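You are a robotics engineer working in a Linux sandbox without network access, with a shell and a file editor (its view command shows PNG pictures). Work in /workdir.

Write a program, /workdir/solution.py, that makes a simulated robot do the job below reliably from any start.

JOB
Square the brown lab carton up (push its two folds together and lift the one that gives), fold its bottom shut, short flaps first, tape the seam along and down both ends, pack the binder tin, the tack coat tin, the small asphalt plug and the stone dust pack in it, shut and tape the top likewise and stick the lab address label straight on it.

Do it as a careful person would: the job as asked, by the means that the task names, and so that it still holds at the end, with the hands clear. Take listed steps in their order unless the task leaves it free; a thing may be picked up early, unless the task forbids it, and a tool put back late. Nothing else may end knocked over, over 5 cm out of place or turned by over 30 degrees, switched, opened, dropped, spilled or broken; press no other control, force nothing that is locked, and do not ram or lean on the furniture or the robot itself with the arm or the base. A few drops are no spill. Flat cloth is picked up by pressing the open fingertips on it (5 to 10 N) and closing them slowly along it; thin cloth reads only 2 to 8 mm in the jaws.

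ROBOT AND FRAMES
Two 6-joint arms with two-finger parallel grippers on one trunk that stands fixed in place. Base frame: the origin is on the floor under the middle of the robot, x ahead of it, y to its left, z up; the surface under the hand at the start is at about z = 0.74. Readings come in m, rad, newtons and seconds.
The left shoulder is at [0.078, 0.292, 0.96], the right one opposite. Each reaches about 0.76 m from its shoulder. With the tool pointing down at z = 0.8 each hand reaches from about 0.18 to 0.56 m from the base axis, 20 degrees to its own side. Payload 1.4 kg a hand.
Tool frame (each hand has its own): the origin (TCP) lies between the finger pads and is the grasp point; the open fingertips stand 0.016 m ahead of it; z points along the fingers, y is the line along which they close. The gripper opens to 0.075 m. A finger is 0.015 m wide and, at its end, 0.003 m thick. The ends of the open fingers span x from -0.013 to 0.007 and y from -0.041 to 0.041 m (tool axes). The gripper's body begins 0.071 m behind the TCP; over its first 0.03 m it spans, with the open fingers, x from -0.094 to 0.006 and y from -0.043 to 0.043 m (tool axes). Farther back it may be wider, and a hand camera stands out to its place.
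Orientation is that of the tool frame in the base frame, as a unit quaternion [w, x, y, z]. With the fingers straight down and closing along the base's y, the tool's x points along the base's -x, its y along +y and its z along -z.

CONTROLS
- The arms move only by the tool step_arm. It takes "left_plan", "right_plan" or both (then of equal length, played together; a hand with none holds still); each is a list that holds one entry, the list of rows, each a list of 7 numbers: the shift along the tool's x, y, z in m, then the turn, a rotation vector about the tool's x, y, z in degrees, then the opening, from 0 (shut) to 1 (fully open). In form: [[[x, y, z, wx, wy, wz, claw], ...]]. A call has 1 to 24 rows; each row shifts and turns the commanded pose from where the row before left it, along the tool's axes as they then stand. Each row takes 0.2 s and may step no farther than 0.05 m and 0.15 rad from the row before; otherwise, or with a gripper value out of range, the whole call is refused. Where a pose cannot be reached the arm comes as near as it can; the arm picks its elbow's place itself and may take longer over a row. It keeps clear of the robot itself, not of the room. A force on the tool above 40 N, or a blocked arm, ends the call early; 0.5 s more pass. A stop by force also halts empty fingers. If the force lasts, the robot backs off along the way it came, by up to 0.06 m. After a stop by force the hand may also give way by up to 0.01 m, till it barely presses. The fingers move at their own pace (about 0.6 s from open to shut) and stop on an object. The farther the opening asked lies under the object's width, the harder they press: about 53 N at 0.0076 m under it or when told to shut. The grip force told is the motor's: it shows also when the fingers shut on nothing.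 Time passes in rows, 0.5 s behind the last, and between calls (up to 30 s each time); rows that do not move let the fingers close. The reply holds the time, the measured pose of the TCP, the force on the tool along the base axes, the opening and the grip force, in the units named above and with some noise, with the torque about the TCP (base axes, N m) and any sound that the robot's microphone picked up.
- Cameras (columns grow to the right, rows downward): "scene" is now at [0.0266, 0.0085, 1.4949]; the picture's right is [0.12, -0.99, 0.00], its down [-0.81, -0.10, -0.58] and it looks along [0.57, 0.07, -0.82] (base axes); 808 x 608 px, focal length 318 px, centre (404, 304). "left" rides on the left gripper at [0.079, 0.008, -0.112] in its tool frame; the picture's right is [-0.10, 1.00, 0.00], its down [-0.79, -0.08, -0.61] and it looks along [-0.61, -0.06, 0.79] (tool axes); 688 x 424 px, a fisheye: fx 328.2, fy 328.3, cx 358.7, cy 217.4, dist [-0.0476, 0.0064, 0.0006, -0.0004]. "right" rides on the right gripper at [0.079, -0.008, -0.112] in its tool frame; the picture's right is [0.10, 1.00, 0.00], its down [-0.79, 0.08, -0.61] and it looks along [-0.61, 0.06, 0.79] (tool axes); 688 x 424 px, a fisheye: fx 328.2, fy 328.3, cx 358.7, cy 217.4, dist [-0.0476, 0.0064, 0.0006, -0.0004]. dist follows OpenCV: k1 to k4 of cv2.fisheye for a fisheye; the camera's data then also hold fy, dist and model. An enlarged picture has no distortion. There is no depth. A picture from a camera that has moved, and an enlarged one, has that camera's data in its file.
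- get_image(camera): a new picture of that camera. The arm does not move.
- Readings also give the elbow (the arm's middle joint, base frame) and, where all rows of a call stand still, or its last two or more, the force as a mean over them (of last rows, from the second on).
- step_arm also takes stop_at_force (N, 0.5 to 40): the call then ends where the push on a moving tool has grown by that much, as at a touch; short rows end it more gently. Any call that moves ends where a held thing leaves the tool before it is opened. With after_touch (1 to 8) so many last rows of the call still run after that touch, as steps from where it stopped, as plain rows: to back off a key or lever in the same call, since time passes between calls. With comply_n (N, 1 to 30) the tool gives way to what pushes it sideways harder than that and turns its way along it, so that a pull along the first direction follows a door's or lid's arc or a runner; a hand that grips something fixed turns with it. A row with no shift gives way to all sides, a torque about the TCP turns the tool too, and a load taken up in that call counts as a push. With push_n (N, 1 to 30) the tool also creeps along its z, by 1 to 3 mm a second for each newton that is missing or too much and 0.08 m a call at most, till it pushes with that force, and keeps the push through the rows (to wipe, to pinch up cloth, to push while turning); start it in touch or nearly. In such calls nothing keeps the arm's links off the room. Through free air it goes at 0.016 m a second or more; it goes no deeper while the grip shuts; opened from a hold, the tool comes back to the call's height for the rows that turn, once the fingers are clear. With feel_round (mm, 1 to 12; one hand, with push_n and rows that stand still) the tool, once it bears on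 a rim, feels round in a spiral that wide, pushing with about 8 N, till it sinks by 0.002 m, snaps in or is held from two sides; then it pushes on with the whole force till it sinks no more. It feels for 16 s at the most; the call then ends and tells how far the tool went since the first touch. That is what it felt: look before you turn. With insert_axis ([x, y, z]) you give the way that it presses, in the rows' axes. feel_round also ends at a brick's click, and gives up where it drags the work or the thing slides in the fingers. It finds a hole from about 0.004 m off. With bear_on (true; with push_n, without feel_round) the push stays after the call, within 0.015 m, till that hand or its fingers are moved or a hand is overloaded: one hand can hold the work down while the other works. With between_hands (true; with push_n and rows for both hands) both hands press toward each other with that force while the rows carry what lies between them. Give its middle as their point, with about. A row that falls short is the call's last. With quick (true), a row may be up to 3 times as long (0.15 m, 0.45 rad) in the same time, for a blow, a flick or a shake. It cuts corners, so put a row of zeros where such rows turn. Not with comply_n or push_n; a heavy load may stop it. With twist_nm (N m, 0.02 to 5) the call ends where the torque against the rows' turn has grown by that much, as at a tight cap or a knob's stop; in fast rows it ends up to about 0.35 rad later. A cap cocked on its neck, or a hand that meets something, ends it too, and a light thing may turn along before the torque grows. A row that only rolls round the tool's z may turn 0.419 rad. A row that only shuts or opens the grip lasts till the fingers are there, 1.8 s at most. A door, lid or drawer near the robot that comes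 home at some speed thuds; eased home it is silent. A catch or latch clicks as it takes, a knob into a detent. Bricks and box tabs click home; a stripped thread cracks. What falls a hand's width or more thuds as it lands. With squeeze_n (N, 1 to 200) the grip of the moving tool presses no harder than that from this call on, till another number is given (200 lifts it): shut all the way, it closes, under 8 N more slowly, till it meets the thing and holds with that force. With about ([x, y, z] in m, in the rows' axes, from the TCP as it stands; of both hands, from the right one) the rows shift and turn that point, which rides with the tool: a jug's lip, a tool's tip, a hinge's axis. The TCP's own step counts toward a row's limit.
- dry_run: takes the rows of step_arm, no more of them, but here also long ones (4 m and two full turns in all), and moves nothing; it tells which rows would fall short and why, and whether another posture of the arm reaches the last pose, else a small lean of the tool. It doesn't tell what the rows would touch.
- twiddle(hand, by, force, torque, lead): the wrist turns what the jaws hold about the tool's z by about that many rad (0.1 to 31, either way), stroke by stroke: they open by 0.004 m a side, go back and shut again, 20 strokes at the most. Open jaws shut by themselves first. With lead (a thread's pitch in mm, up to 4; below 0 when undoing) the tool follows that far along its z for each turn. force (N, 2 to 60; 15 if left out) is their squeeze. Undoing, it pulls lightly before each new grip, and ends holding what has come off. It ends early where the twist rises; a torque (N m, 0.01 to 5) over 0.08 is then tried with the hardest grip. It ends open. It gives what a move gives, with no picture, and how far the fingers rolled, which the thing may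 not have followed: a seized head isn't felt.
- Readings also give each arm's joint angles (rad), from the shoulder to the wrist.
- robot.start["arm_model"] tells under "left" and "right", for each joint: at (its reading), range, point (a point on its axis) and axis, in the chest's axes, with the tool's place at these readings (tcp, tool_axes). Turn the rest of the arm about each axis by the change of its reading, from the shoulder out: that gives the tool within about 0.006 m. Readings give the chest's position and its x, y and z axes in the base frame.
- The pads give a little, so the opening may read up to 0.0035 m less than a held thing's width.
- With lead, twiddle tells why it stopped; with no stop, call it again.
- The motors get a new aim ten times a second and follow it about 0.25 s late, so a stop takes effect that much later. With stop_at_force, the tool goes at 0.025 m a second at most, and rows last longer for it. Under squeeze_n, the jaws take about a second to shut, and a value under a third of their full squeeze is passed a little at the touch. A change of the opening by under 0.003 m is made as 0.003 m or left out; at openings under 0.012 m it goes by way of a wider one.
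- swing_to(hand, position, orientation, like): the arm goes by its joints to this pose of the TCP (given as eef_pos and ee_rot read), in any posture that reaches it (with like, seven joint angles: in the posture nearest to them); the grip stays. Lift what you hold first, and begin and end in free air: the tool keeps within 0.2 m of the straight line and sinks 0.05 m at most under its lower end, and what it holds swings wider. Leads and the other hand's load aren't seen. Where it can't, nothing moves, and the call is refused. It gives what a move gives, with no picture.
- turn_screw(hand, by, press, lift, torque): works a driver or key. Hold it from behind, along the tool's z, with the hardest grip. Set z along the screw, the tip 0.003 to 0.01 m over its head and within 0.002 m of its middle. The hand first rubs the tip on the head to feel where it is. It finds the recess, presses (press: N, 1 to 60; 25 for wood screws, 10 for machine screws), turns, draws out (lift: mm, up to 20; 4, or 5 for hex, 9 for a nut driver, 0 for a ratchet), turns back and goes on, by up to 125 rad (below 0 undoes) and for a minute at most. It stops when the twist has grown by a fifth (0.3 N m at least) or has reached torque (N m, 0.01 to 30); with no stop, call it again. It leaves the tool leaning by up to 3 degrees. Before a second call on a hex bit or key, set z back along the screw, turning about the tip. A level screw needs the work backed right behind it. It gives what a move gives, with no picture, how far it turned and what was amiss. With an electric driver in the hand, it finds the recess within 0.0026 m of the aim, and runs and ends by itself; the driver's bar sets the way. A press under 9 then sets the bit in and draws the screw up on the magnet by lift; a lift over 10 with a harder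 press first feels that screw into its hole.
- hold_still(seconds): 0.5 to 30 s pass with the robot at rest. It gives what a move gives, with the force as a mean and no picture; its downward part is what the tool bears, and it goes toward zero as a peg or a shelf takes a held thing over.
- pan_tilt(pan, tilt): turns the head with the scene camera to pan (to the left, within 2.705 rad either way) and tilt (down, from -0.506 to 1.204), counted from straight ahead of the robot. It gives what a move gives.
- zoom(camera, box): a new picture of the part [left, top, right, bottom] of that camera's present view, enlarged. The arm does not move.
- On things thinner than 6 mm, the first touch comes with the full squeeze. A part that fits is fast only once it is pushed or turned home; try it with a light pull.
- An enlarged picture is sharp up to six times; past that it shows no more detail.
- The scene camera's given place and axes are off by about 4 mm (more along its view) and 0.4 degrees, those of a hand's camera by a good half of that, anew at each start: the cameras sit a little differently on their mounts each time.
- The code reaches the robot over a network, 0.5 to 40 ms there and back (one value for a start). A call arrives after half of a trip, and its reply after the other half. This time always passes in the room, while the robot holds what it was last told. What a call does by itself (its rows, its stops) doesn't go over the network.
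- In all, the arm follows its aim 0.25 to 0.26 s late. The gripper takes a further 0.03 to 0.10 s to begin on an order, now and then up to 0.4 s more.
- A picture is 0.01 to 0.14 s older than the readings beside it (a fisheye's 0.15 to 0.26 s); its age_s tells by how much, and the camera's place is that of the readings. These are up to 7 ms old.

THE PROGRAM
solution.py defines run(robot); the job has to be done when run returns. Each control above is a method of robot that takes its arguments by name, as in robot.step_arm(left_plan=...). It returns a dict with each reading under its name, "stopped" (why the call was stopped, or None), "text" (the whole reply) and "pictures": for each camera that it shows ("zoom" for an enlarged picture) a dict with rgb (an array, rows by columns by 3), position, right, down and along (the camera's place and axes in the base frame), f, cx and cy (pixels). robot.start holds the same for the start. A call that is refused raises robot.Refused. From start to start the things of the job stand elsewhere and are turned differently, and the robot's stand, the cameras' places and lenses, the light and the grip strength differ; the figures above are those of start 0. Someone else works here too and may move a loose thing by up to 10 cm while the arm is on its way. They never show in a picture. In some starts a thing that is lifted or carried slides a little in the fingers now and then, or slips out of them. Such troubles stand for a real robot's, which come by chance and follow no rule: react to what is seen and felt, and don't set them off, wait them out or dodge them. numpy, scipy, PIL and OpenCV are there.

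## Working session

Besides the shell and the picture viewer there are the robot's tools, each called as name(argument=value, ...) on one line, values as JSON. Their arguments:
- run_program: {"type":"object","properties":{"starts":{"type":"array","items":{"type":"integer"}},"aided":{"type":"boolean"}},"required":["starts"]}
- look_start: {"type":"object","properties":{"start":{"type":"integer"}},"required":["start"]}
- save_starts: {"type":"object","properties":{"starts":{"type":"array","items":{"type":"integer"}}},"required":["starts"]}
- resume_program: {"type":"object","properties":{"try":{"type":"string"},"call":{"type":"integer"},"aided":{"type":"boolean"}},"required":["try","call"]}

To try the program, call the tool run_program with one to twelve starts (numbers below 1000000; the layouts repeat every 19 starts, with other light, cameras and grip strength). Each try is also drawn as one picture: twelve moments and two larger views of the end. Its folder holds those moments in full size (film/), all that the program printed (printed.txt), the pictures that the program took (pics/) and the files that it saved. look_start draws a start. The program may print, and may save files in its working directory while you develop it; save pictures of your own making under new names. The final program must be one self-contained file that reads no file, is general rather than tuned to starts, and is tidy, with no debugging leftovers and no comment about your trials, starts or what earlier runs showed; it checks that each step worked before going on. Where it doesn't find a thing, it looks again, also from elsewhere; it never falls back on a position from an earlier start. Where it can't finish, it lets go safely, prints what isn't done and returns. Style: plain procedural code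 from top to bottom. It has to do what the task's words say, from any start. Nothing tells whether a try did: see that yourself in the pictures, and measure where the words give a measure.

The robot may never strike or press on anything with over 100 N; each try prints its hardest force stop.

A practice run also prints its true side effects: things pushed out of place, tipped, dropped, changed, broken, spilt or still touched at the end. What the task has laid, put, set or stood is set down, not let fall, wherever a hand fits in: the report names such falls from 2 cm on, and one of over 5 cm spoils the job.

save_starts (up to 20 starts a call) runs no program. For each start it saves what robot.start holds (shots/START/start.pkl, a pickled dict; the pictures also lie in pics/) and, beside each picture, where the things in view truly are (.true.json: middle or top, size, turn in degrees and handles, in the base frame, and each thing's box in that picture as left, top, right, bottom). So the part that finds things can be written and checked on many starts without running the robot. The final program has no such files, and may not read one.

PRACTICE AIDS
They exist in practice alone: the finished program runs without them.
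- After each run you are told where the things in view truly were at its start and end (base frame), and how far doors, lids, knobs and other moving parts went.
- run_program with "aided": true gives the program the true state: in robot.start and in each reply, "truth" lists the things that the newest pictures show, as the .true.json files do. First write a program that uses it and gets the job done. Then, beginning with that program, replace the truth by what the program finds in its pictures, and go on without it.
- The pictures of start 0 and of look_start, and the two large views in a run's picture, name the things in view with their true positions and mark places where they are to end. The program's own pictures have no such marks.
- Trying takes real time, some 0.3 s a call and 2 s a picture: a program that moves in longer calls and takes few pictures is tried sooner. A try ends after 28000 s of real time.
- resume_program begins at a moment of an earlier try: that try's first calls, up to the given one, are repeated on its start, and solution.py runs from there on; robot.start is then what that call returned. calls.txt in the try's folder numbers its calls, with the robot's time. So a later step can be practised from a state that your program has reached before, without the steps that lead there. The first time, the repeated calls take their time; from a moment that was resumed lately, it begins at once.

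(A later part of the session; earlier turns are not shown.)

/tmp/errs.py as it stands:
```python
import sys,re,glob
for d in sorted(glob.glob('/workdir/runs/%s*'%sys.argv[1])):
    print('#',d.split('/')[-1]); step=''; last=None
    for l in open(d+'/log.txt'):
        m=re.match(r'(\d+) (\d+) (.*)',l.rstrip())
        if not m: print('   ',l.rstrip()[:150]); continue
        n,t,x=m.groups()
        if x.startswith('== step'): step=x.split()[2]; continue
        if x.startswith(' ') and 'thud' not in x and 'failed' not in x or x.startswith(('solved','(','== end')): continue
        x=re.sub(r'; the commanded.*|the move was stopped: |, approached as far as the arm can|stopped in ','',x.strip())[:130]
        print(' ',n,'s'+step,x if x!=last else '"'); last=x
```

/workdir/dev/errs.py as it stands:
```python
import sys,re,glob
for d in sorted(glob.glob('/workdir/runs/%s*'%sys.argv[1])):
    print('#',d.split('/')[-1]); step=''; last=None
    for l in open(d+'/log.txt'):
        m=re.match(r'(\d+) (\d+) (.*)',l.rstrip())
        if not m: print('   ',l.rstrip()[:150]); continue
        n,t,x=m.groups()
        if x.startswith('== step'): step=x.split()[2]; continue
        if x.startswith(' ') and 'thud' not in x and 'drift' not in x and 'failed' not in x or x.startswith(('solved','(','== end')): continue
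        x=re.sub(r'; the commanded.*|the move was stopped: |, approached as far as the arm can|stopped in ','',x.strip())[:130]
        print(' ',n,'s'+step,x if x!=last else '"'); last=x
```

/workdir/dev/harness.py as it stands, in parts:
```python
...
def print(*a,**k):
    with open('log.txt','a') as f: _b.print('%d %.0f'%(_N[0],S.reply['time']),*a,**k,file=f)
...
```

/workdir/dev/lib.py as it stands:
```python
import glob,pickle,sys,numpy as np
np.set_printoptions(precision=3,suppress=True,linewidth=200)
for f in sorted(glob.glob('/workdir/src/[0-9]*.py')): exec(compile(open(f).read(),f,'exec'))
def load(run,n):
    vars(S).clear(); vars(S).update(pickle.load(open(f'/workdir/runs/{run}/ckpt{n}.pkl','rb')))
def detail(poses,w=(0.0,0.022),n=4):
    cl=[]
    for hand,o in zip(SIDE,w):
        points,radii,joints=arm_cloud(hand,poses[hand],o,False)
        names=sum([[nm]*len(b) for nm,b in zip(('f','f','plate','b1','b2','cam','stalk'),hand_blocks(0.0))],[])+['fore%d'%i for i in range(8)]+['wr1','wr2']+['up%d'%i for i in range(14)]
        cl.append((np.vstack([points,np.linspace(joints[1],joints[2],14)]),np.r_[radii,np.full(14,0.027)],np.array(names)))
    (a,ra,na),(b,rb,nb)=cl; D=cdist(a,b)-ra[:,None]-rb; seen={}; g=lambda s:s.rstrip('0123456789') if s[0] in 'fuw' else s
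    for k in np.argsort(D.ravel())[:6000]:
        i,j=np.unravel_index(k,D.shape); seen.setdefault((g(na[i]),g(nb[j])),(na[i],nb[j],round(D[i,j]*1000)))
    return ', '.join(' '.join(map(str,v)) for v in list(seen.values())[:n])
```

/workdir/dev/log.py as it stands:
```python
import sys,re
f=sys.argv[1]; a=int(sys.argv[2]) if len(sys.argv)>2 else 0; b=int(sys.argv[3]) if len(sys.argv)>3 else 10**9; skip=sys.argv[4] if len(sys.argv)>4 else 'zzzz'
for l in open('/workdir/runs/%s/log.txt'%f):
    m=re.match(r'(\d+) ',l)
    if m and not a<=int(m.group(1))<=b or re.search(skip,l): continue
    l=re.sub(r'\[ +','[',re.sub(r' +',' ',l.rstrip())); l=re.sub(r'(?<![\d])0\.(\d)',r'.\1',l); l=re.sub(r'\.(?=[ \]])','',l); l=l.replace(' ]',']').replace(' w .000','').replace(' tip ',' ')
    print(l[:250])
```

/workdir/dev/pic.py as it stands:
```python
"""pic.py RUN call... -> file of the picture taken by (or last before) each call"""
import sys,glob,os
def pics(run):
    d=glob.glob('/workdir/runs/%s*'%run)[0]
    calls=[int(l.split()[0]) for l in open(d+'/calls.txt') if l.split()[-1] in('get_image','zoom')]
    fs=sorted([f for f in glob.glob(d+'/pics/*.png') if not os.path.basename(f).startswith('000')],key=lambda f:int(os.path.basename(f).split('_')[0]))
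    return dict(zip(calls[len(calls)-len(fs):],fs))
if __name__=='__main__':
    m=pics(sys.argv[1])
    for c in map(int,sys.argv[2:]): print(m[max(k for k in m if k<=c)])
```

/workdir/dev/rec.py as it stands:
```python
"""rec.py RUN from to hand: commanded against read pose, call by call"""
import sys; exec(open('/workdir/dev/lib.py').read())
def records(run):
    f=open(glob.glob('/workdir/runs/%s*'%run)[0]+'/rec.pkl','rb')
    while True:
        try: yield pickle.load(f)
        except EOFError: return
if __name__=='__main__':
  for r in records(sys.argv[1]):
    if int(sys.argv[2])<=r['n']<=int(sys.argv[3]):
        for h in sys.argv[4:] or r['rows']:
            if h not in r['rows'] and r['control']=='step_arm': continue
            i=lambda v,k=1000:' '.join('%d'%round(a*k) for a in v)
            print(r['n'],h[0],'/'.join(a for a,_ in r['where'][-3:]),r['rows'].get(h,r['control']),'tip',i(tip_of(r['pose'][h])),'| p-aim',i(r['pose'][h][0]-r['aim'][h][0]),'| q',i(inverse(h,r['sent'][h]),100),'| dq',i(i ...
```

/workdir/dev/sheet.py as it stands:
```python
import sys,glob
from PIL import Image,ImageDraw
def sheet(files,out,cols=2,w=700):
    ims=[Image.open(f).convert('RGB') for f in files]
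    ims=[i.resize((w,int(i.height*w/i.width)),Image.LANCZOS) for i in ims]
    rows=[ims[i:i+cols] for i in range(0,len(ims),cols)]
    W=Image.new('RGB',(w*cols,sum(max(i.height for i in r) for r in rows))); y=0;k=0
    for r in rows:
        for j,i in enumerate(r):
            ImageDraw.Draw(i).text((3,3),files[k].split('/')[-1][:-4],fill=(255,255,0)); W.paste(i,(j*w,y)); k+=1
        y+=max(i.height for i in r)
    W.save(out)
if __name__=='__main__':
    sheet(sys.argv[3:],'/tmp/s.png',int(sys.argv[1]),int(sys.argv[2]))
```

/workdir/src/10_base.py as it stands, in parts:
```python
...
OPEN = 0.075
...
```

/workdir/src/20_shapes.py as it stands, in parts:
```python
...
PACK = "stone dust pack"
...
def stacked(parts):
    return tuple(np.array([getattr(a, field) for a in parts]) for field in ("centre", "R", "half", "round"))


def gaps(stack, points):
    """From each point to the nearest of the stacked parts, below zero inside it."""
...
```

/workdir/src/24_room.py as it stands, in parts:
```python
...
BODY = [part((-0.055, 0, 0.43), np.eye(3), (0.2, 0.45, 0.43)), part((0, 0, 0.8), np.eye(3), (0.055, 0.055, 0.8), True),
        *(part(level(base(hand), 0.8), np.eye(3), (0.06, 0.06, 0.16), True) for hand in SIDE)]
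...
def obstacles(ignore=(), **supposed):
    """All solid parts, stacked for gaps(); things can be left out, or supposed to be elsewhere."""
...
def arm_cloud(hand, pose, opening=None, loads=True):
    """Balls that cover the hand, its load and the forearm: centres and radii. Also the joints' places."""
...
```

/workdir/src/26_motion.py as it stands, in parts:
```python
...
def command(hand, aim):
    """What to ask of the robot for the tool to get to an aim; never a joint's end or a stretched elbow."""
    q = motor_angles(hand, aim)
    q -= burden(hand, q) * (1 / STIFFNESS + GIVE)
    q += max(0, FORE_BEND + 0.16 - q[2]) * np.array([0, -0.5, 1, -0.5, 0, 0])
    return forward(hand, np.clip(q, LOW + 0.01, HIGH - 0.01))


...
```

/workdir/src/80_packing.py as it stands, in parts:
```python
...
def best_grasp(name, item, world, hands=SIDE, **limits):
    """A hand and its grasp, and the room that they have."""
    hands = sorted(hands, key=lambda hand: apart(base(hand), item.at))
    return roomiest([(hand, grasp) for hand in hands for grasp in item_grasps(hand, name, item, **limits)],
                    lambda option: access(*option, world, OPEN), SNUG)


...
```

```bash
cd /workdir; python3 dev/rec.py 090_start167 415 490 right | grep -v hold_still | cut -c1-200 | head -60; python3 dev/errs.py 090
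```

```text
455 r take_item/take/travel 24 tip 502 -99 1319 | p-aim 249 -168 482 | q 115 76 133 95 0 -12 | dq -65 -86 8 -77 12 -122 | F 1 -2 3 w75 right joints allow a turn about the tool's z of: [3.316, -0.698] 
456 r take_item/take/travel 23 tip 238 61 823 | p-aim -2 1 1 | q 115 76 133 95 0 -12 | dq 0 -1 1 -1 0 0 | F -3 -7 1 w75 right joints allow a turn about the tool's z of: [2.269, -1.92] stops so far: 1
459 r take_item/take/move 3 tip 232 64 795 | p-aim -2 1 3 | q 116 80 139 86 0 -9 | dq 0 -1 0 0 0 0 | F -1 -5 1 w75 right joints allow a turn about the tool's z of: [2.094, -0.349] stops so far: 1
460 r take/settle/move 1 tip 233 61 791 | p-aim -2 0 2 | q 116 81 139 86 -1 -10 | dq 0 -1 1 -1 0 0 | F -5 -10 0 w75 right joints allow a turn about the tool's z of: [2.094, -0.349] stops so far: 1
461 r take/shift/move 7 tip 233 63 752 | p-aim -2 2 3 | q 116 88 143 74 -1 -10 | dq 1 -1 0 0 0 0 | F 1 1 1 w75 right joints allow a turn about the tool's z of: [2.094, -0.175] stops so far: 1
462 r take_item/take/grip 4 tip 233 60 748 | p-aim -2 -1 0 | q 116 88 143 74 -1 -10 | dq 1 -1 2 -1 -1 1 | F -2 -3 0 w50 right joints allow a turn about the tool's z of: [2.094, -0.349] stops so far: 1
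464 r take_item/lift/move 8 tip 232 61 787 | p-aim -1 -1 -5 | q 116 79 139 86 0 -9 | dq 1 1 1 -1 -1 0 | F 0 -1 -3 w50 right joints allow a turn about the tool's z of: [2.094, -0.524] stops so far: 1
465 r _run_code/pack/travel 17 tip 371 -113 979 | p-aim 0 4 0 | q 60 49 112 150 14 -109 | dq 1 -2 3 -4 1 0 | F 7 4 2 w50 right joints allow a turn about the tool's z of: [0.873, -0.873] stops so far: 
466 r _run_code/pack/move 7 tip 362 -118 904 | p-aim -2 0 0 | q 60 61 127 138 14 -108 | dq 0 -1 3 -3 1 0 | F -8 -5 -5 w50 right joints allow a turn about the tool's z of: [3.316, -0.873] stops so far:
467 r _run_code/pack/move 5 tip 354 -118 851 | p-aim -1 0 2 | q 62 62 147 117 14 -107 | dq 0 -1 2 -2 0 0 | F 1 0 -1 w50 right joints allow a turn about the tool's z of: [3.316, -0.873] stops so far: 1
468 r _run_code/pack/move 5 tip 352 -117 801 | p-aim 1 1 2 | q 62 68 159 99 14 -106 | dq 0 -1 1 -2 0 0 | F 1 0 0 w50 right joints allow a turn about the tool's z of: [3.316, -0.873] stops so far: 1
469 r pack/settle/move 1 tip 353 -118 800 | p-aim 3 2 3 | q 62 70 158 101 14 -106 | dq 0 -2 2 -4 0 0 | F -5 -3 0 w50 right joints allow a turn about the tool's z of: [3.316, -0.873] stops so far: 1
470 r pack/lower/move 3 tip 366 -109 790 | p-aim 14 9 14 | q 62 73 161 92 14 -106 | dq 0 -4 0 -4 0 0 | F -1 -1 2 w50 right joints allow a turn about the tool's z of: [3.316, -0.873] the right forearm 
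471 r lower/settle/move 2 tip 369 -106 786 | p-aim 31 21 25 | q 62 78 161 96 14 -106 | dq 0 -8 -2 -8 0 0 | F -4 -4 7 w50 right joints allow a turn about the tool's z of: [3.316, -0.873] the right fore
472 r lower/settle/move 2 tip 372 -104 783 | p-aim 51 34 33 | q 62 82 164 99 14 -107 | dq -1 -11 -5 -12 1 0 | F -5 -4 11 w50 right joints allow a turn about the tool's z of: [3.316, -0.873] the right 
473 r lower/settle/move 2 tip 369 -104 780 | p-aim 68 48 38 | q 63 86 166 102 14 -106 | dq -1 -14 -7 -16 1 0 | F 1 -2 14 w50 right joints allow a turn about the tool's z of: [3.316, -0.873] the right 
474 r lower/settle/move 2 tip 367 -106 776 | p-aim 83 59 38 | q 63 89 169 106 13 -106 | dq -1 -16 -9 -19 2 0 | F 3 0 17 w50 right joints allow a turn about the tool's z of: [3.316, -0.873] the right f
475 r lower/shift/move 4 tip 399 -94 775 | p-aim 113 70 53 | q 63 93 168 102 13 -106 | dq -3 -21 -9 -27 1 1 | F 0 -2 1 w50 right joints allow a turn about the tool's z of: [3.316, -0.873] the right fo
476 r shift/move/take_stock swing_to tip 398 -94 775 | p-aim 112 70 53 | q 63 93 168 102 13 -106 | dq -3 -21 -10 -27 1 1 | F -2 -2 1 w50 the right forearm leant on something, up to 4 N stops so far: 2
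477 r shift/move/take_stock swing_to tip 401 -95 776 | p-aim 3 -1 1 | q 60 71 159 75 14 -105 | dq 0 0 0 0 0 0 | F -6 -4 -1 w50 the right forearm leant on something, up to 5 N stops so far: 2
479 r _run_code/withdraw/move 9 tip 400 -97 851 | p-aim -1 -1 -5 | q 60 60 144 101 13 -105 | dq 0 2 1 0 0 0 | F -4 -3 -4 w50 right joints allow a turn about the tool's z of: [3.142, -0.873] stops so f
480 r withdraw/put_down/travel 23 tip 234 64 795 | p-aim 1 1 3 | q 116 79 139 86 0 -9 | dq 0 0 -1 0 1 -1 | F -1 -2 -1 w50 right joints allow a turn about the tool's z of: [2.094, -0.698] stops so far:
481 r put_down/lower/move 3 tip 234 65 767 | p-aim 0 3 3 | q 116 84 142 78 0 -9 | dq 0 1 -1 0 1 0 | F 1 2 1 w50 right joints allow a turn about the tool's z of: [2.094, -0.349] stops so far: 2
482 r lower/settle/move 1 tip 233 60 763 | p-aim 1 1 2 | q 116 84 143 77 -1 -9 | dq 0 0 0 0 0 0 | F 0 0 -1 w50 right joints allow a turn about the tool's z of: [2.094, -0.349] stops so far: 2
483 r lower/shift/move 4 tip 233 62 749 | p-aim 0 2 2 | q 116 87 145 73 -1 -9 | dq 0 0 0 0 0 0 | F 2 5 -2 w50 right joints allow a turn about the tool's z of: [2.094, -0.349] stops so far: 2
484 r withdraw/put_down/lower 2 tip 234 62 748 | p-aim 1 2 2 | q 116 87 145 73 -1 -9 | dq 0 0 -1 0 0 0 | F 2 1 1 w50 right joints allow a turn about the tool's z of: [2.094, -0.349] stops so far: 2
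485 r put_down/lower/grip 4 tip 233 62 748 | p-aim 0 2 2 | q 116 87 145 73 -1 -9 | dq 0 0 -1 0 0 0 | F 0 0 0 w75 right joints allow a turn about the tool's z of: [2.094, -0.349] stops so far: 2
486 r withdraw/put_down/move 5 tip 233 58 813 | p-aim 0 -1 -3 | q 116 76 136 93 -1 -9 | dq 0 1 0 0 0 0 | F 1 1 -1 w75 right joints allow a turn about the tool's z of: [2.094, -0.873] stops so far: 2
487 r withdraw/park/travel 24 tip 230 -513 1036 | p-aim 27 10 1 | q -103 -20 173 117 2 -14 | dq 11 4 -4 2 0 0 | F 3 -2 3 w75 right joints allow a turn about the tool's z of: [2.269, -1.92] stops so fa
488 r withdraw/park/travel 1 tip 203 -523 1035 | p-aim 0 1 0 | q -103 -20 173 117 2 -14 | dq 0 0 0 0 0 -1 | F 2 -4 4 w75 right joints allow a turn about the tool's z of: [2.269, -1.92] stops so far: 2
# 090_start167
  478 s15 row 4 (right hand): the arm was blocked (forearm on something outside)
  497 s15 the stone dust pack is no longer where it was
  499 s15 FAILED pack the stone dust pack
```

```bash
cd /workdir; python3 dev/log.py 089_start167 236 262 'seen' | cut -c1-220; echo;  python3 dev/log.py 089_start164 245 288 'seen' | cut -c1-160; echo; python3 dev/log.py 089_start152 300 326 'seen' | cut -c1-160; python3 dev/sheet.py 3 520 $(python3 dev/pic.py 089_start167 259) $(python3 dev/pic.py 089_start164 287) $(python3 dev/pic.py 089_start152 325); cat > /tmp/b.py <<'E'
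exec(open('dev/lib.py').read())
load('089_start159',15)
for at in ((0.28,0.11),):
  for yaw in (40,55,70):
    it=SimpleNamespace(at=np.array(at),yaw=yaw); (h,g),f=best_grasp(PACK,it,obstacles([PACK]),['right'],pitches=[0])
    c=command(h,g); print(f,g[1][:,0],[gaps(stacked(BODY),arm_cloud(h,p,OPEN)[0][:-10]).min() for p in (g,c)])
E
python3 /tmp/b.py; grep -h "choose put the stone" runs/089_start159/log.txt
```

```text
237 420 regauge [-1.1 -1.6 -0] -.6 t88 : ripheard: rip, rip, rip
246 444 regauge [-4.1 5.6 -.1] -.7 t89 , ripheard: ripheard: rip
256 478 !! stopped stopped in row 12 (right hand): the arm was blocked; the commanded pose is now the measured one
258 480 !! at [('tape_seam', 1905), ('roll', 1855), ('move', 576)] ('left', array([.204, .523, 1.036]), [.1, .9, .0]) ('right', array([.427, -.273, 1.155]), [-1.6, -.3, -9.4])
259 480 tape_seam: the move was stopped: stopped in row 12 (right hand): the arm was blocked; the commanded pose is now the measured one

245 422 carton on flaps [.411 -.147] -91.2 fold 90.0 share .96 err [1.3 4.3] -1.2 wall 90 bot 90,90,90,88 top 1,-,-,-0
245 422 choose tape the left wall [0 98 -.02 -.012 -20] 25
245 422 choose tape the seam .02 106
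247 427 regauge [6.4 2.5 -.3] 2.5 t91
251 437 regauge [-0 .2 -0] -.6 t89 heard: rip, rip
256 452 regauge [-1.1 -1.2 -0] -.0 t87 eard: rip, ripheard: snap
265 476 regauge [-6.2 3.1 -.1] -1.1 t88 , ripheard: ripheard: rip
276 509 regauge [6.7 -2.6 -.1] 1.3 t90 ripheard: ripheard: snap
286 527 carton on flaps [.407 -.151] -91.8 fold 90.0 share .97 err [4.3 1.8] -1.9 wall 90 bot -,90,-,90 top -,-,-,-
287 527 taped scene False
287 527 tape_seam: the seam is not taped all along

300 502 regauge [0 -.6 -0] .3 t89 heard: rip, rip
305 517 regauge [-.8 -1.2 -0] -.5 t87 , ripheard: rip, rip, rip
314 541 regauge [-6.7 3.5 -.1] -1.2 t89 heard: rip, ripheard: rip
325 572 tape_seam: the gun does not lie right in the fingers
0.01200000000000001 [-0.766 -0.643  0.   ] [np.float64(0.04735898755575296), np.float64(0.03075031824067895)]
0.01200000000000001 [-0.574 -0.819  0.   ] [np.float64(0.06262350783028532), np.float64(0.043281939544950083)]
0.01200000000000001 [-0.342 -0.94   0.   ] [np.float64(0.067293770758661), np.float64(0.05427850152314062)]
361 661   choose put the stone dust pack down (0.28 0.11 -61) 12
```

View /tmp/s.png

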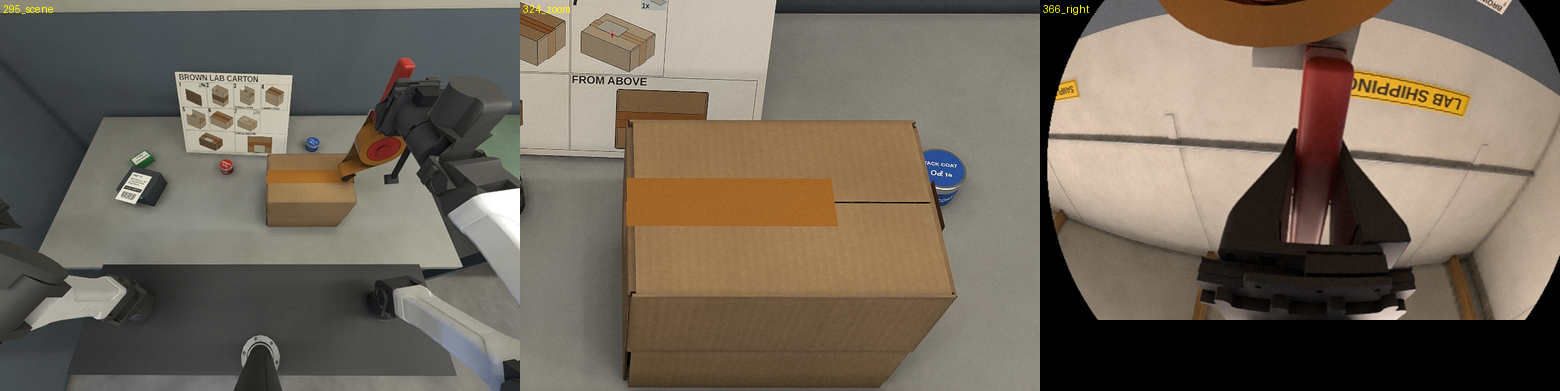

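```bash
cd /workdir; cat > /tmp/a.py <<'E'
import cv2,sys
im=cv2.imread('runs/089_start167/pics/295_scene.png'); cv2.imwrite('/tmp/0.png',cv2.resize(im[130:400,380:700],None,fx=3,fy=3,interpolation=cv2.INTER_CUBIC))
E
python3 /tmp/a.py; python3 dev/log.py 089_start167 259 320 | cut -c1-150 | head -20; ls runs/089_start167/pics | sed -n '/^29[5-9]\|^30/p' | grep png | tr '\n' ' '; python3 dev/sheet.py 2 700 /tmp/0.png $(python3 dev/pic.py 089_start167 273)
```

```text
259 480 tape_seam: the move was stopped: stopped in row 12 (right hand): the arm was blocked; the commanded pose is now the measured one
271 500 seen scene gun err [1.8 2.9] 1.0 share .62 vis 1.00
272 500 seen scene gun err [2 3.4] 1.5 share .62 vis 1.00
274 500 carton on flaps [.404 -.143] -90.9 fold 90.0 share .95 err [4.5 -1] -.9 wall 88 bot -,90,-,90 top -,0,-,-
274 500 choose put the carton (.41 -.15 -90) 128
277 505 seen right gun err [-6.7 -12.8] .3 share .73 vis .53
284 513 regauge [.3 -1.8 -3.9] -.3 t0 ripheard: ripheard: snap
285 515 choose hold the long flaps [[.405 -.074 .944] z[-.01 -.57 -.82]] 92
291 527 carton on flaps [.405 -.139] -90.3 fold 90.0 share .97 err [1.9 3] -.3 wall 88 bot 92,90,90,90 top 1,-,-,-2
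291 527 choose tape the left wall [0 98 -.02 -.035 -10] 23
291 527 choose tape the seam .02 86
293 533 regauge [7.6 .9 -.5] 3.4 t92 ripheard: ripheard: snap
297 542 regauge [-.2 -0 -0] -.5 t89 heard: rip, rip
302 557 regauge [-.8 -1.8 -0] -.5 t88 : ripheard: rip, rip, rip
311 582 regauge [-4.2 5.7 -.1] -.9 t89 , ripheard: ripheard: rip
295_scene.png 306_scene.png 307_zoom.png 308_zoom.png 309_scene.png 
```

View /tmp/s.png

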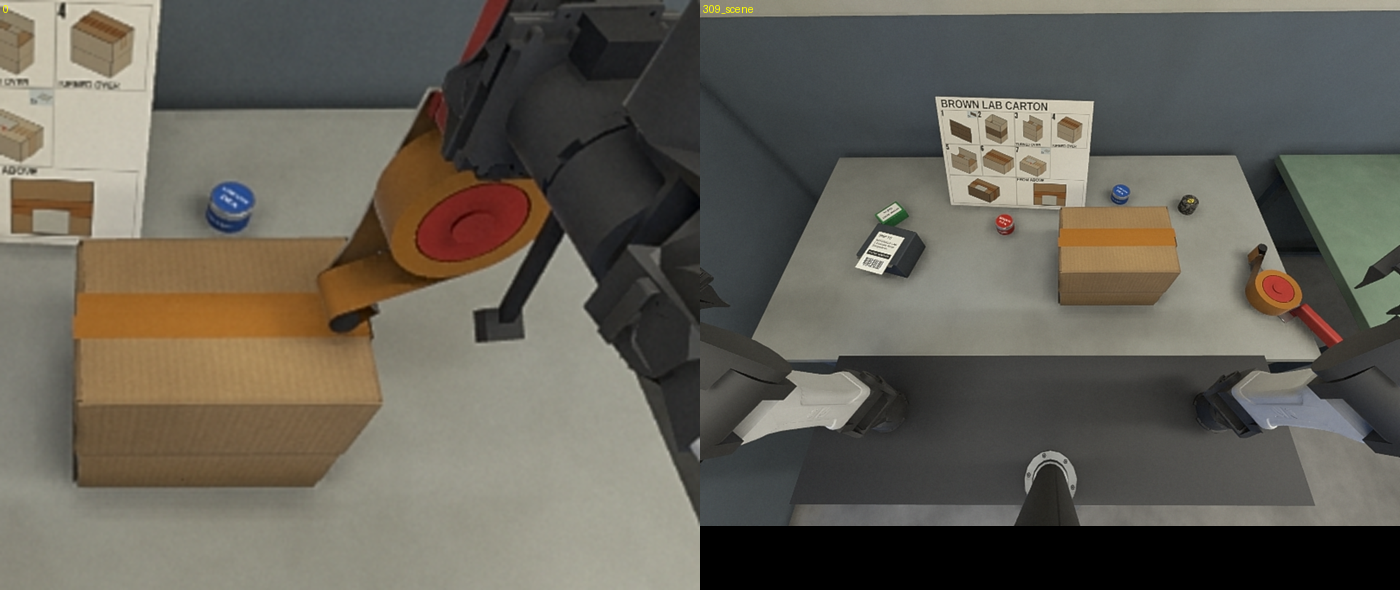

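```bash
cd /workdir; ls; wc -l src/*; cat dev/build.sh; ls -t runs 2>/dev/null | head
```

```text
__pycache__
dev
pics
runs
shots
solution.py
src
start0
   220 src/10_base.py
   137 src/20_shapes.py
   127 src/24_room.py
   149 src/26_motion.py
   176 src/30_pictures.py
   233 src/40_finding.py
   139 src/50_calibrate.py
   229 src/60_handling.py
   156 src/65_squaring.py
   128 src/70_turning.py
   214 src/75_closing.py
   154 src/80_packing.py
   117 src/85_label.py
    58 src/90_run.py
  2237 total
#!/bin/bash
# build.sh        -> self-contained solution.py
# build.sh dev X  -> the same with dev/harness.py appended (X = python lines to add)
cd /workdir; cat src/[0-9]*.py > solution.py
if [ "$1" = dev ]; then { echo; echo "$2"; cat dev/harness.py; } >> solution.py; fi
python3 -m py_compile solution.py && wc -l solution.py
090_start167
089_start169
089_start152
089_start164
089_start161
089_start155
089_start160
089_start153
089_start159
089_start167
```

```bash
cd /workdir; cat src/10_base.py src/26_motion.py
```

```text
"""Square up the lab carton, tape its bottom, pack it, tape its top and label it.

Lengths are in metres, forces in newtons, joint angles in radians and all other angles in degrees.
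A pose is a pair of a position and a rotation matrix. The carton's axes are u (along its seam, to
the robot's right) and v (across the seam, away from the robot).
"""
from contextlib import suppress
from itertools import islice, product, repeat
from types import SimpleNamespace

import cv2
import numpy as np
from scipy.optimize import least_squares
from scipy.spatial.distance import cdist
from scipy.spatial.transform import Rotation

X, Y, Z = np.eye(3)
TABLE = 0.74
SIDE = {"left": 1.0, "right": -1.0}
OTHER = {"left": "right", "right": "left"}
OPEN = 0.075

S = SimpleNamespace()  # what is known of the robot and the table


class Trouble(Exception):
    """A step did not work."""


# ---------------------------------------------------------------- geometry

def unit(v):
    return np.asarray(v, float) / np.linalg.norm(v)


def cos(angle):
    return np.cos(np.radians(angle))


def sin(angle):
    return np.sin(np.radians(angle))


def cross(a, b):
    return np.array([a[1] * b[2] - a[2] * b[1], a[2] * b[0] - a[0] * b[2], a[0] * b[1] - a[1] * b[0]])


def rot(axis, angle):
    x, y, z = unit(axis)
    k = np.array([[0, -z, y], [z, 0, -x], [-y, x, 0]])
    return np.eye(3) + sin(angle) * k + (1 - cos(angle)) * k @ k


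def rotvec(R):
    return Rotation.from_matrix(R).as_rotvec()


def turned(vector):
    return Rotation.from_rotvec(vector).as_matrix()


def heading(v):
    return np.degrees(np.arctan2(v[1], v[0]))


def toward(angle):
    return np.array([cos(angle), sin(angle), 0.0])


def level(p, z):
    return np.array([p[0], p[1], z])


def apart(a, b):
    """Distance in the table's plane."""
    return float(np.hypot(a[0] - b[0], a[1] - b[1]))


def between(a, b, share):
    return a[0] + (b[0] - a[0]) * share, a[1] @ turned(rotvec(a[1].T @ b[1]) * share)


def tool(azimuth=0.0, pitch=0.0, roll=0.0, yaw=0.0):
    """Fingers down with the camera toward the robot, then pitched forward, swung left and rolled."""
    return rot(Z, azimuth) @ rot(Y, -pitch) @ np.diag([-1.0, 1, -1]) @ rot(X, -yaw) @ rot(Z, roll)


def axes(x, z):
    return np.column_stack([x, cross(z, x), z])


def leaning(inward, along, angle):
    """Fingers that point into a wall and lean along it by an angle, the camera toward the wall."""
    return axes(sin(angle) * inward - cos(angle) * along, cos(angle) * inward + sin(angle) * along)


# ---------------------------------------------------------------- the arms' kinematics

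LOW = np.array([-2.583, -1.535, 0.035, -1.535, -1.535, -2.059])
HIGH = np.array([2.583, 2.059, 3.054, 1.535, 1.535, 2.059])
UPPER, FORE, FORE_BEND, WRIST, HAND, CRANK = 0.2639, 0.2522, 0.2402, 0.074, 0.1662, 0.044
STIFFNESS = np.array([80, 80, 80, 10, 10, 10.0])  # of the motors, N m per rad
GIVE = np.array([0, 0.0015, 0.0015, 0.012, 0.012, 0.012])  # between motor and link, rad per N m


def base(hand):
    return np.array([0.06, 0.3 * SIDE[hand], 0.96])


def nearer_hand(place):
    return "left" if place[1] > 0 else "right"


def chain(hand, q):
    """The tool's pose, and a point and an axis for each joint."""
    out = np.array([np.cos(q[0]), np.sin(q[0]), 0.0])
    side = np.array([-out[1], out[0], 0.0])
    pitch = q[1] + q[2] + q[3]
    upper, fore, last, below = (out * np.sin(a) + Z * np.cos(a)
                                for a in (q[1], q[1] + q[2] - FORE_BEND, pitch, pitch + np.pi / 2))
    shoulder = base(hand) + 0.02 * out
    elbow = shoulder + UPPER * upper
    wrist = elbow + FORE * fore
    knuckle = wrist + WRIST * last
    z = last * np.cos(q[4]) + side * np.sin(q[4])
    x = below * np.cos(q[5]) + cross(z, below) * np.sin(q[5])
    return ((knuckle + HAND * z + CRANK * x, axes(x, z)),
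            np.array([base(hand), shoulder, elbow, wrist, knuckle, knuckle]),
            np.array([Z, side, side, side, -below, z]))


def forward(hand, q):
    return chain(hand, q)[0]


def inverse(hand, pose):
    """Joint angles for a pose; beyond its reach the arm is left stretched."""
    p, R = pose
    x, z = R[:, 0], R[:, 2]
    knuckle = p - HAND * z - CRANK * x - base(hand)
    azimuth = np.arctan2(knuckle[1], knuckle[0])
    out = np.array([np.cos(azimuth), np.sin(azimuth), 0.0])
    yaw = np.arcsin(np.clip(z[1] * out[0] - z[0] * out[1], -1, 1))
    pitch = (np.arctan2(z @ out, z[2]) + np.pi / 4) % (2 * np.pi) - np.pi / 4
    below = out * np.cos(pitch) - Z * np.sin(pitch)
    roll = np.arctan2(x @ cross(z, below), x @ below)
    a, b = knuckle @ out - 0.02 - WRIST * np.sin(pitch), knuckle[2] - WRIST * np.cos(pitch)
    bend = np.arccos(np.clip((a * a + b * b - UPPER ** 2 - FORE ** 2) / (2 * UPPER * FORE), -1, 1))
    shoulder = np.arctan2(a, b) - np.arctan2(FORE * np.sin(bend), UPPER + FORE * np.cos(bend))
    return np.array([azimuth, shoulder, bend + FORE_BEND, pitch - shoulder - bend - FORE_BEND, yaw, roll])


def levers(hand, q, point):
    """How a point on the hand moves with each joint, a row per joint."""
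    _, origins, pivots = chain(hand, q)
    return np.cross(pivots, point - origins)


def sag(hand, q):
    """How far each link hangs off its motor under the arm's own weight."""
    (p, R), origins, pivots = chain(hand, q)
    centres = np.array([origins[1:3].mean(0), origins[2:4].mean(0), origins[4], p + R @ [-0.03, 0, -0.1]])
    carried = np.array([[1, 1, .35, .65]] * 2 + [[0, 1, .35, .65], [0, 0, .35, .65]] + [[0, 0, 0, .65]] * 2)
    moments = carried @ centres - carried.sum(1)[:, None] * origins
    return -9.81 * GIVE * (pivots[:, 0] * moments[:, 1] - pivots[:, 1] * moments[:, 0])


def true_pose(hand, q, error):
    """Where the tool is when the motors read q, given the six joints' and the base's errors."""
    p, R = forward(hand, q + error[:6] + sag(hand, q))
    return p + error[6:9], R


def motor_angles(hand, pose):
    """What the motors must read for the tool to be truly at a pose."""
    q = inverse(hand, (pose[0] - S.error[hand][6:9], pose[1]))
    return q - S.error[hand][:6] - sag(hand, q)


def freedom(hand, pose):
    """How far the nearest joint is from its limit; below zero the pose is out of reach."""
    q = inverse(hand, (pose[0] - S.error[hand][6:9], pose[1]))
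    stretch = 0.5 * (q[2] - FORE_BEND - 0.15)
    q = q - S.error[hand][:6]
    return min((q - LOW).min(), (HIGH - q).min(), stretch)


def eased(hand, pose):
    """Where the wrist can't bend far enough for a pose, the fingers' pitch gives way and their place stays."""
    p, R = pose
    for _ in range(6):
        q = inverse(hand, (p - S.error[hand][6:9], R)) - S.error[hand][:6]
        if q[3] < HIGH[3] - 0.035:
            break
        R = turned(0.65 * (q[3] - HIGH[3] + 0.04) * np.array([np.sin(q[0]), -np.cos(q[0]), 0])) @ R
    return p, R


def pushing(hand, pose, force, point=None):
    """The aim that makes the soft arm, resting at a pose, push with a force at a point (the fingertips).
    An aim too far off would count as a blocked arm, which limits the force."""
    point = tip_of(pose) if point is None else point
    q = inverse(hand, eased(hand, pose))
    bend = levers(hand, q, point) @ force * (1 / STIFFNESS + GIVE)
    return forward(hand, q + bend * 0.1 / max(0.1, np.linalg.norm(bend @ levers(hand, q, pose[0]))))


def tip_of(pose):
    return pose[0] + 0.016 * pose[1][:, 2]


def tip_at(point, R, offset=(0, 0, 0)):
    """The pose that puts the fingertips, or a spot beside them in tool axes, at a point."""
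    return point - R @ (np.asarray(offset) + 0.016 * Z), R


def moved(pose, shift):
    return pose[0] + shift, pose[1]


# ---------------------------------------------------------------- driving the arms

PARK = {hand: (np.array([0.2, 0.52 * side, 1.05]), tool(55 * side, 20)) for hand, side in SIDE.items()}


def ask(control, **arguments):
    reply = getattr(S.robot, control)(**arguments)
    if "left_eef_pos" in reply:
        S.reply = reply
    S.heard += " ".join(line for line in reply["text"].split("\n") if line.startswith("heard"))
    return reply


def wait(seconds):
    for _ in range(int(np.ceil(seconds / 30))):
        ask("hold_still", seconds=seconds / np.ceil(seconds / 30))


def read_pose(reply, hand):
    return np.array(reply[hand + "_eef_pos"]), Rotation.from_quat(np.roll(reply[hand + "_ee_rot"], -1)).as_matrix()


def burden(hand, q):
    """The torques that the load in a hand puts on the joints."""
    if not S.held[hand]:
        return np.zeros(6)
    p, R = forward(hand, q)
    return -S.held[hand].weight * levers(hand, q, p + R @ S.held[hand].centre)[:, 2]


def pose(hand):
    """Where the tool truly is."""
    q = inverse(hand, read_pose(S.reply, hand))
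    return true_pose(hand, q + burden(hand, q) * GIVE, S.error[hand])


def tip(hand):
    return tip_of(pose(hand))


def width(hand):
    return S.reply[hand + "_grip_width"]


def command(hand, aim):
    """What to ask of the robot for the tool to get to an aim; never a joint's end or a stretched elbow."""
    q = motor_angles(hand, aim)
    q -= burden(hand, q) * (1 / STIFFNESS + GIVE)
    q += max(0, FORE_BEND + 0.16 - q[2]) * np.array([0, -0.5, 1, -0.5, 0, 0])
    return forward(hand, np.clip(q, LOW + 0.01, HIGH - 0.01))


def take_stock():
    """Rows are steps from the commanded pose, which a stop leaves unknown: set it to where the hands are."""
    for hand in SIDE:
        S.aim[hand] = pose(hand)
        p, R = S.sent[hand] = command(hand, S.aim[hand])
        with suppress(S.robot.Refused):
            ask("swing_to", hand=hand, position=p.tolist(), like=list(S.reply[hand + "_joint angles"]),
                orientation=np.roll(Rotation.from_matrix(R).as_quat(), 1).tolist())


def play(paths, **options):
    """Send a pose per row for each hand."""
    rows = {hand: [] for hand in paths}
    for k in range(max(map(len, paths.values()))):
        aims = {hand: eased(hand, path[min(k, len(path) - 1)]) for hand, path in paths.items()}
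        goals = {hand: command(hand, aim) for hand, aim in aims.items()}
        count = max(rows_between(S.sent[hand], goal, 0.049, 0.148) for hand, goal in goals.items())
        for hand, goal in goals.items():
            (p, R), whole = S.sent[hand], S.sent[hand]
            for q, Q in (between(whole, goal, (i + 1) / count) for i in range(count)):
                rows[hand].append([*(R.T @ (q - p)).tolist(), *np.degrees(rotvec(R.T @ Q)).tolist(), S.claw[hand] / OPEN])
                p, R = q, Q
            S.sent[hand], S.aim[hand] = goal, aims[hand]
    for k in range(0, max(map(len, rows.values())), 24):
        reply = ask("step_arm", **{hand + "_plan": [plan[k:k + 24]] for hand, plan in rows.items()}, **options)
        short = [line for line in reply["text"].split("\n") if "out of reach" in line or "would meet" in line]
        if reply["stopped"] or short:
            take_stock()
            raise Trouble(f"the move was stopped: {reply['stopped'] or short[0]}")


def move(ways, step=0.01, turn=0.08, **options):
    """Both hands in step, in straight lines through their lists of poses."""
    paths, last = {hand: [] for hand in ways}, dict(S.aim)
    for poses in zip(*ways.values()):
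        count = max(rows_between(last[hand], goal, step, turn) for hand, goal in zip(ways, poses))
        for hand, goal in zip(ways, poses):
            paths[hand] += [between(last[hand], goal, (k + 1) / count) for k in range(count)]
            last[hand] = goal
    play(paths, **options)


def together(*stops):
    """Ways for move() from poses that the hands are to pass at the same time."""
    return {hand: [stop[hand] for stop in stops] for hand in stops[0]}


def shift(hand, by, step=0.01):
    move({hand: [moved(S.aim[hand], by)]}, step)


def grip(hand, opening, **options):
    S.claw[hand] = opening
    play({hand: [S.aim[hand]] * 4}, **options)


def settle(goals, tolerance=0.0012):
    """Nudge the aims until the soft arms have truly got to these poses."""
    for _ in range(4):
        misses = {hand: (goal[0] - pose(hand)[0], goal[1] @ pose(hand)[1].T) for hand, goal in goals.items()}
        nudges = {hand: [(S.aim[hand][0] + way, turn @ S.aim[hand][1])] for hand, (way, turn) in misses.items()
                  if np.abs(way).max() > tolerance}
        if not nudges:
            return
        if max(np.linalg.norm(way) for way, _ in misses.values()) > 0.03:
            raise Trouble("a hand is held up")
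        move(nudges, 0.02)


def travel(goals, opening=None):
    """Through free air to a pose for one or both hands, together if they can't meet."""
    goals = {hand: eased(hand, goal) for hand, goal in goals.items()}
    for hand in goals:
        if opening is not None and not S.held[hand]:
            S.claw[hand] = opening
    if len(goals) == 2:
        paths = {hand: route(hand, S.aim[hand], goal) for hand, goal in goals.items()}
        if all(paths.values()):
            least = min(0.02, between_arms(S.aim) - 0.005, between_arms(goals) - 0.005)
            if all(between_arms({hand: path[min(k, len(path) - 1)] for hand, path in paths.items()}) > least
                   for k in range(max(map(len, paths.values())))):
                return play(paths)
    for order in (list(goals), list(goals)[::-1])[:len(goals)]:
        places, paths = dict(S.aim), {}
        for hand in order:
            paths[hand], places[hand] = route(hand, places[hand], goals[hand], places[OTHER[hand]]), goals[hand]
        if all(paths.values()):
            return [play({hand: paths[hand]}) for hand in order]
    raise Trouble("no free way was found for the arm")


def park(*hands):
    away = {hand: PARK[hand] for hand in hands or SIDE if np.linalg.norm(S.aim[hand][0] - PARK[hand][0]) > 0.005}
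    if away:
        travel(away)
```

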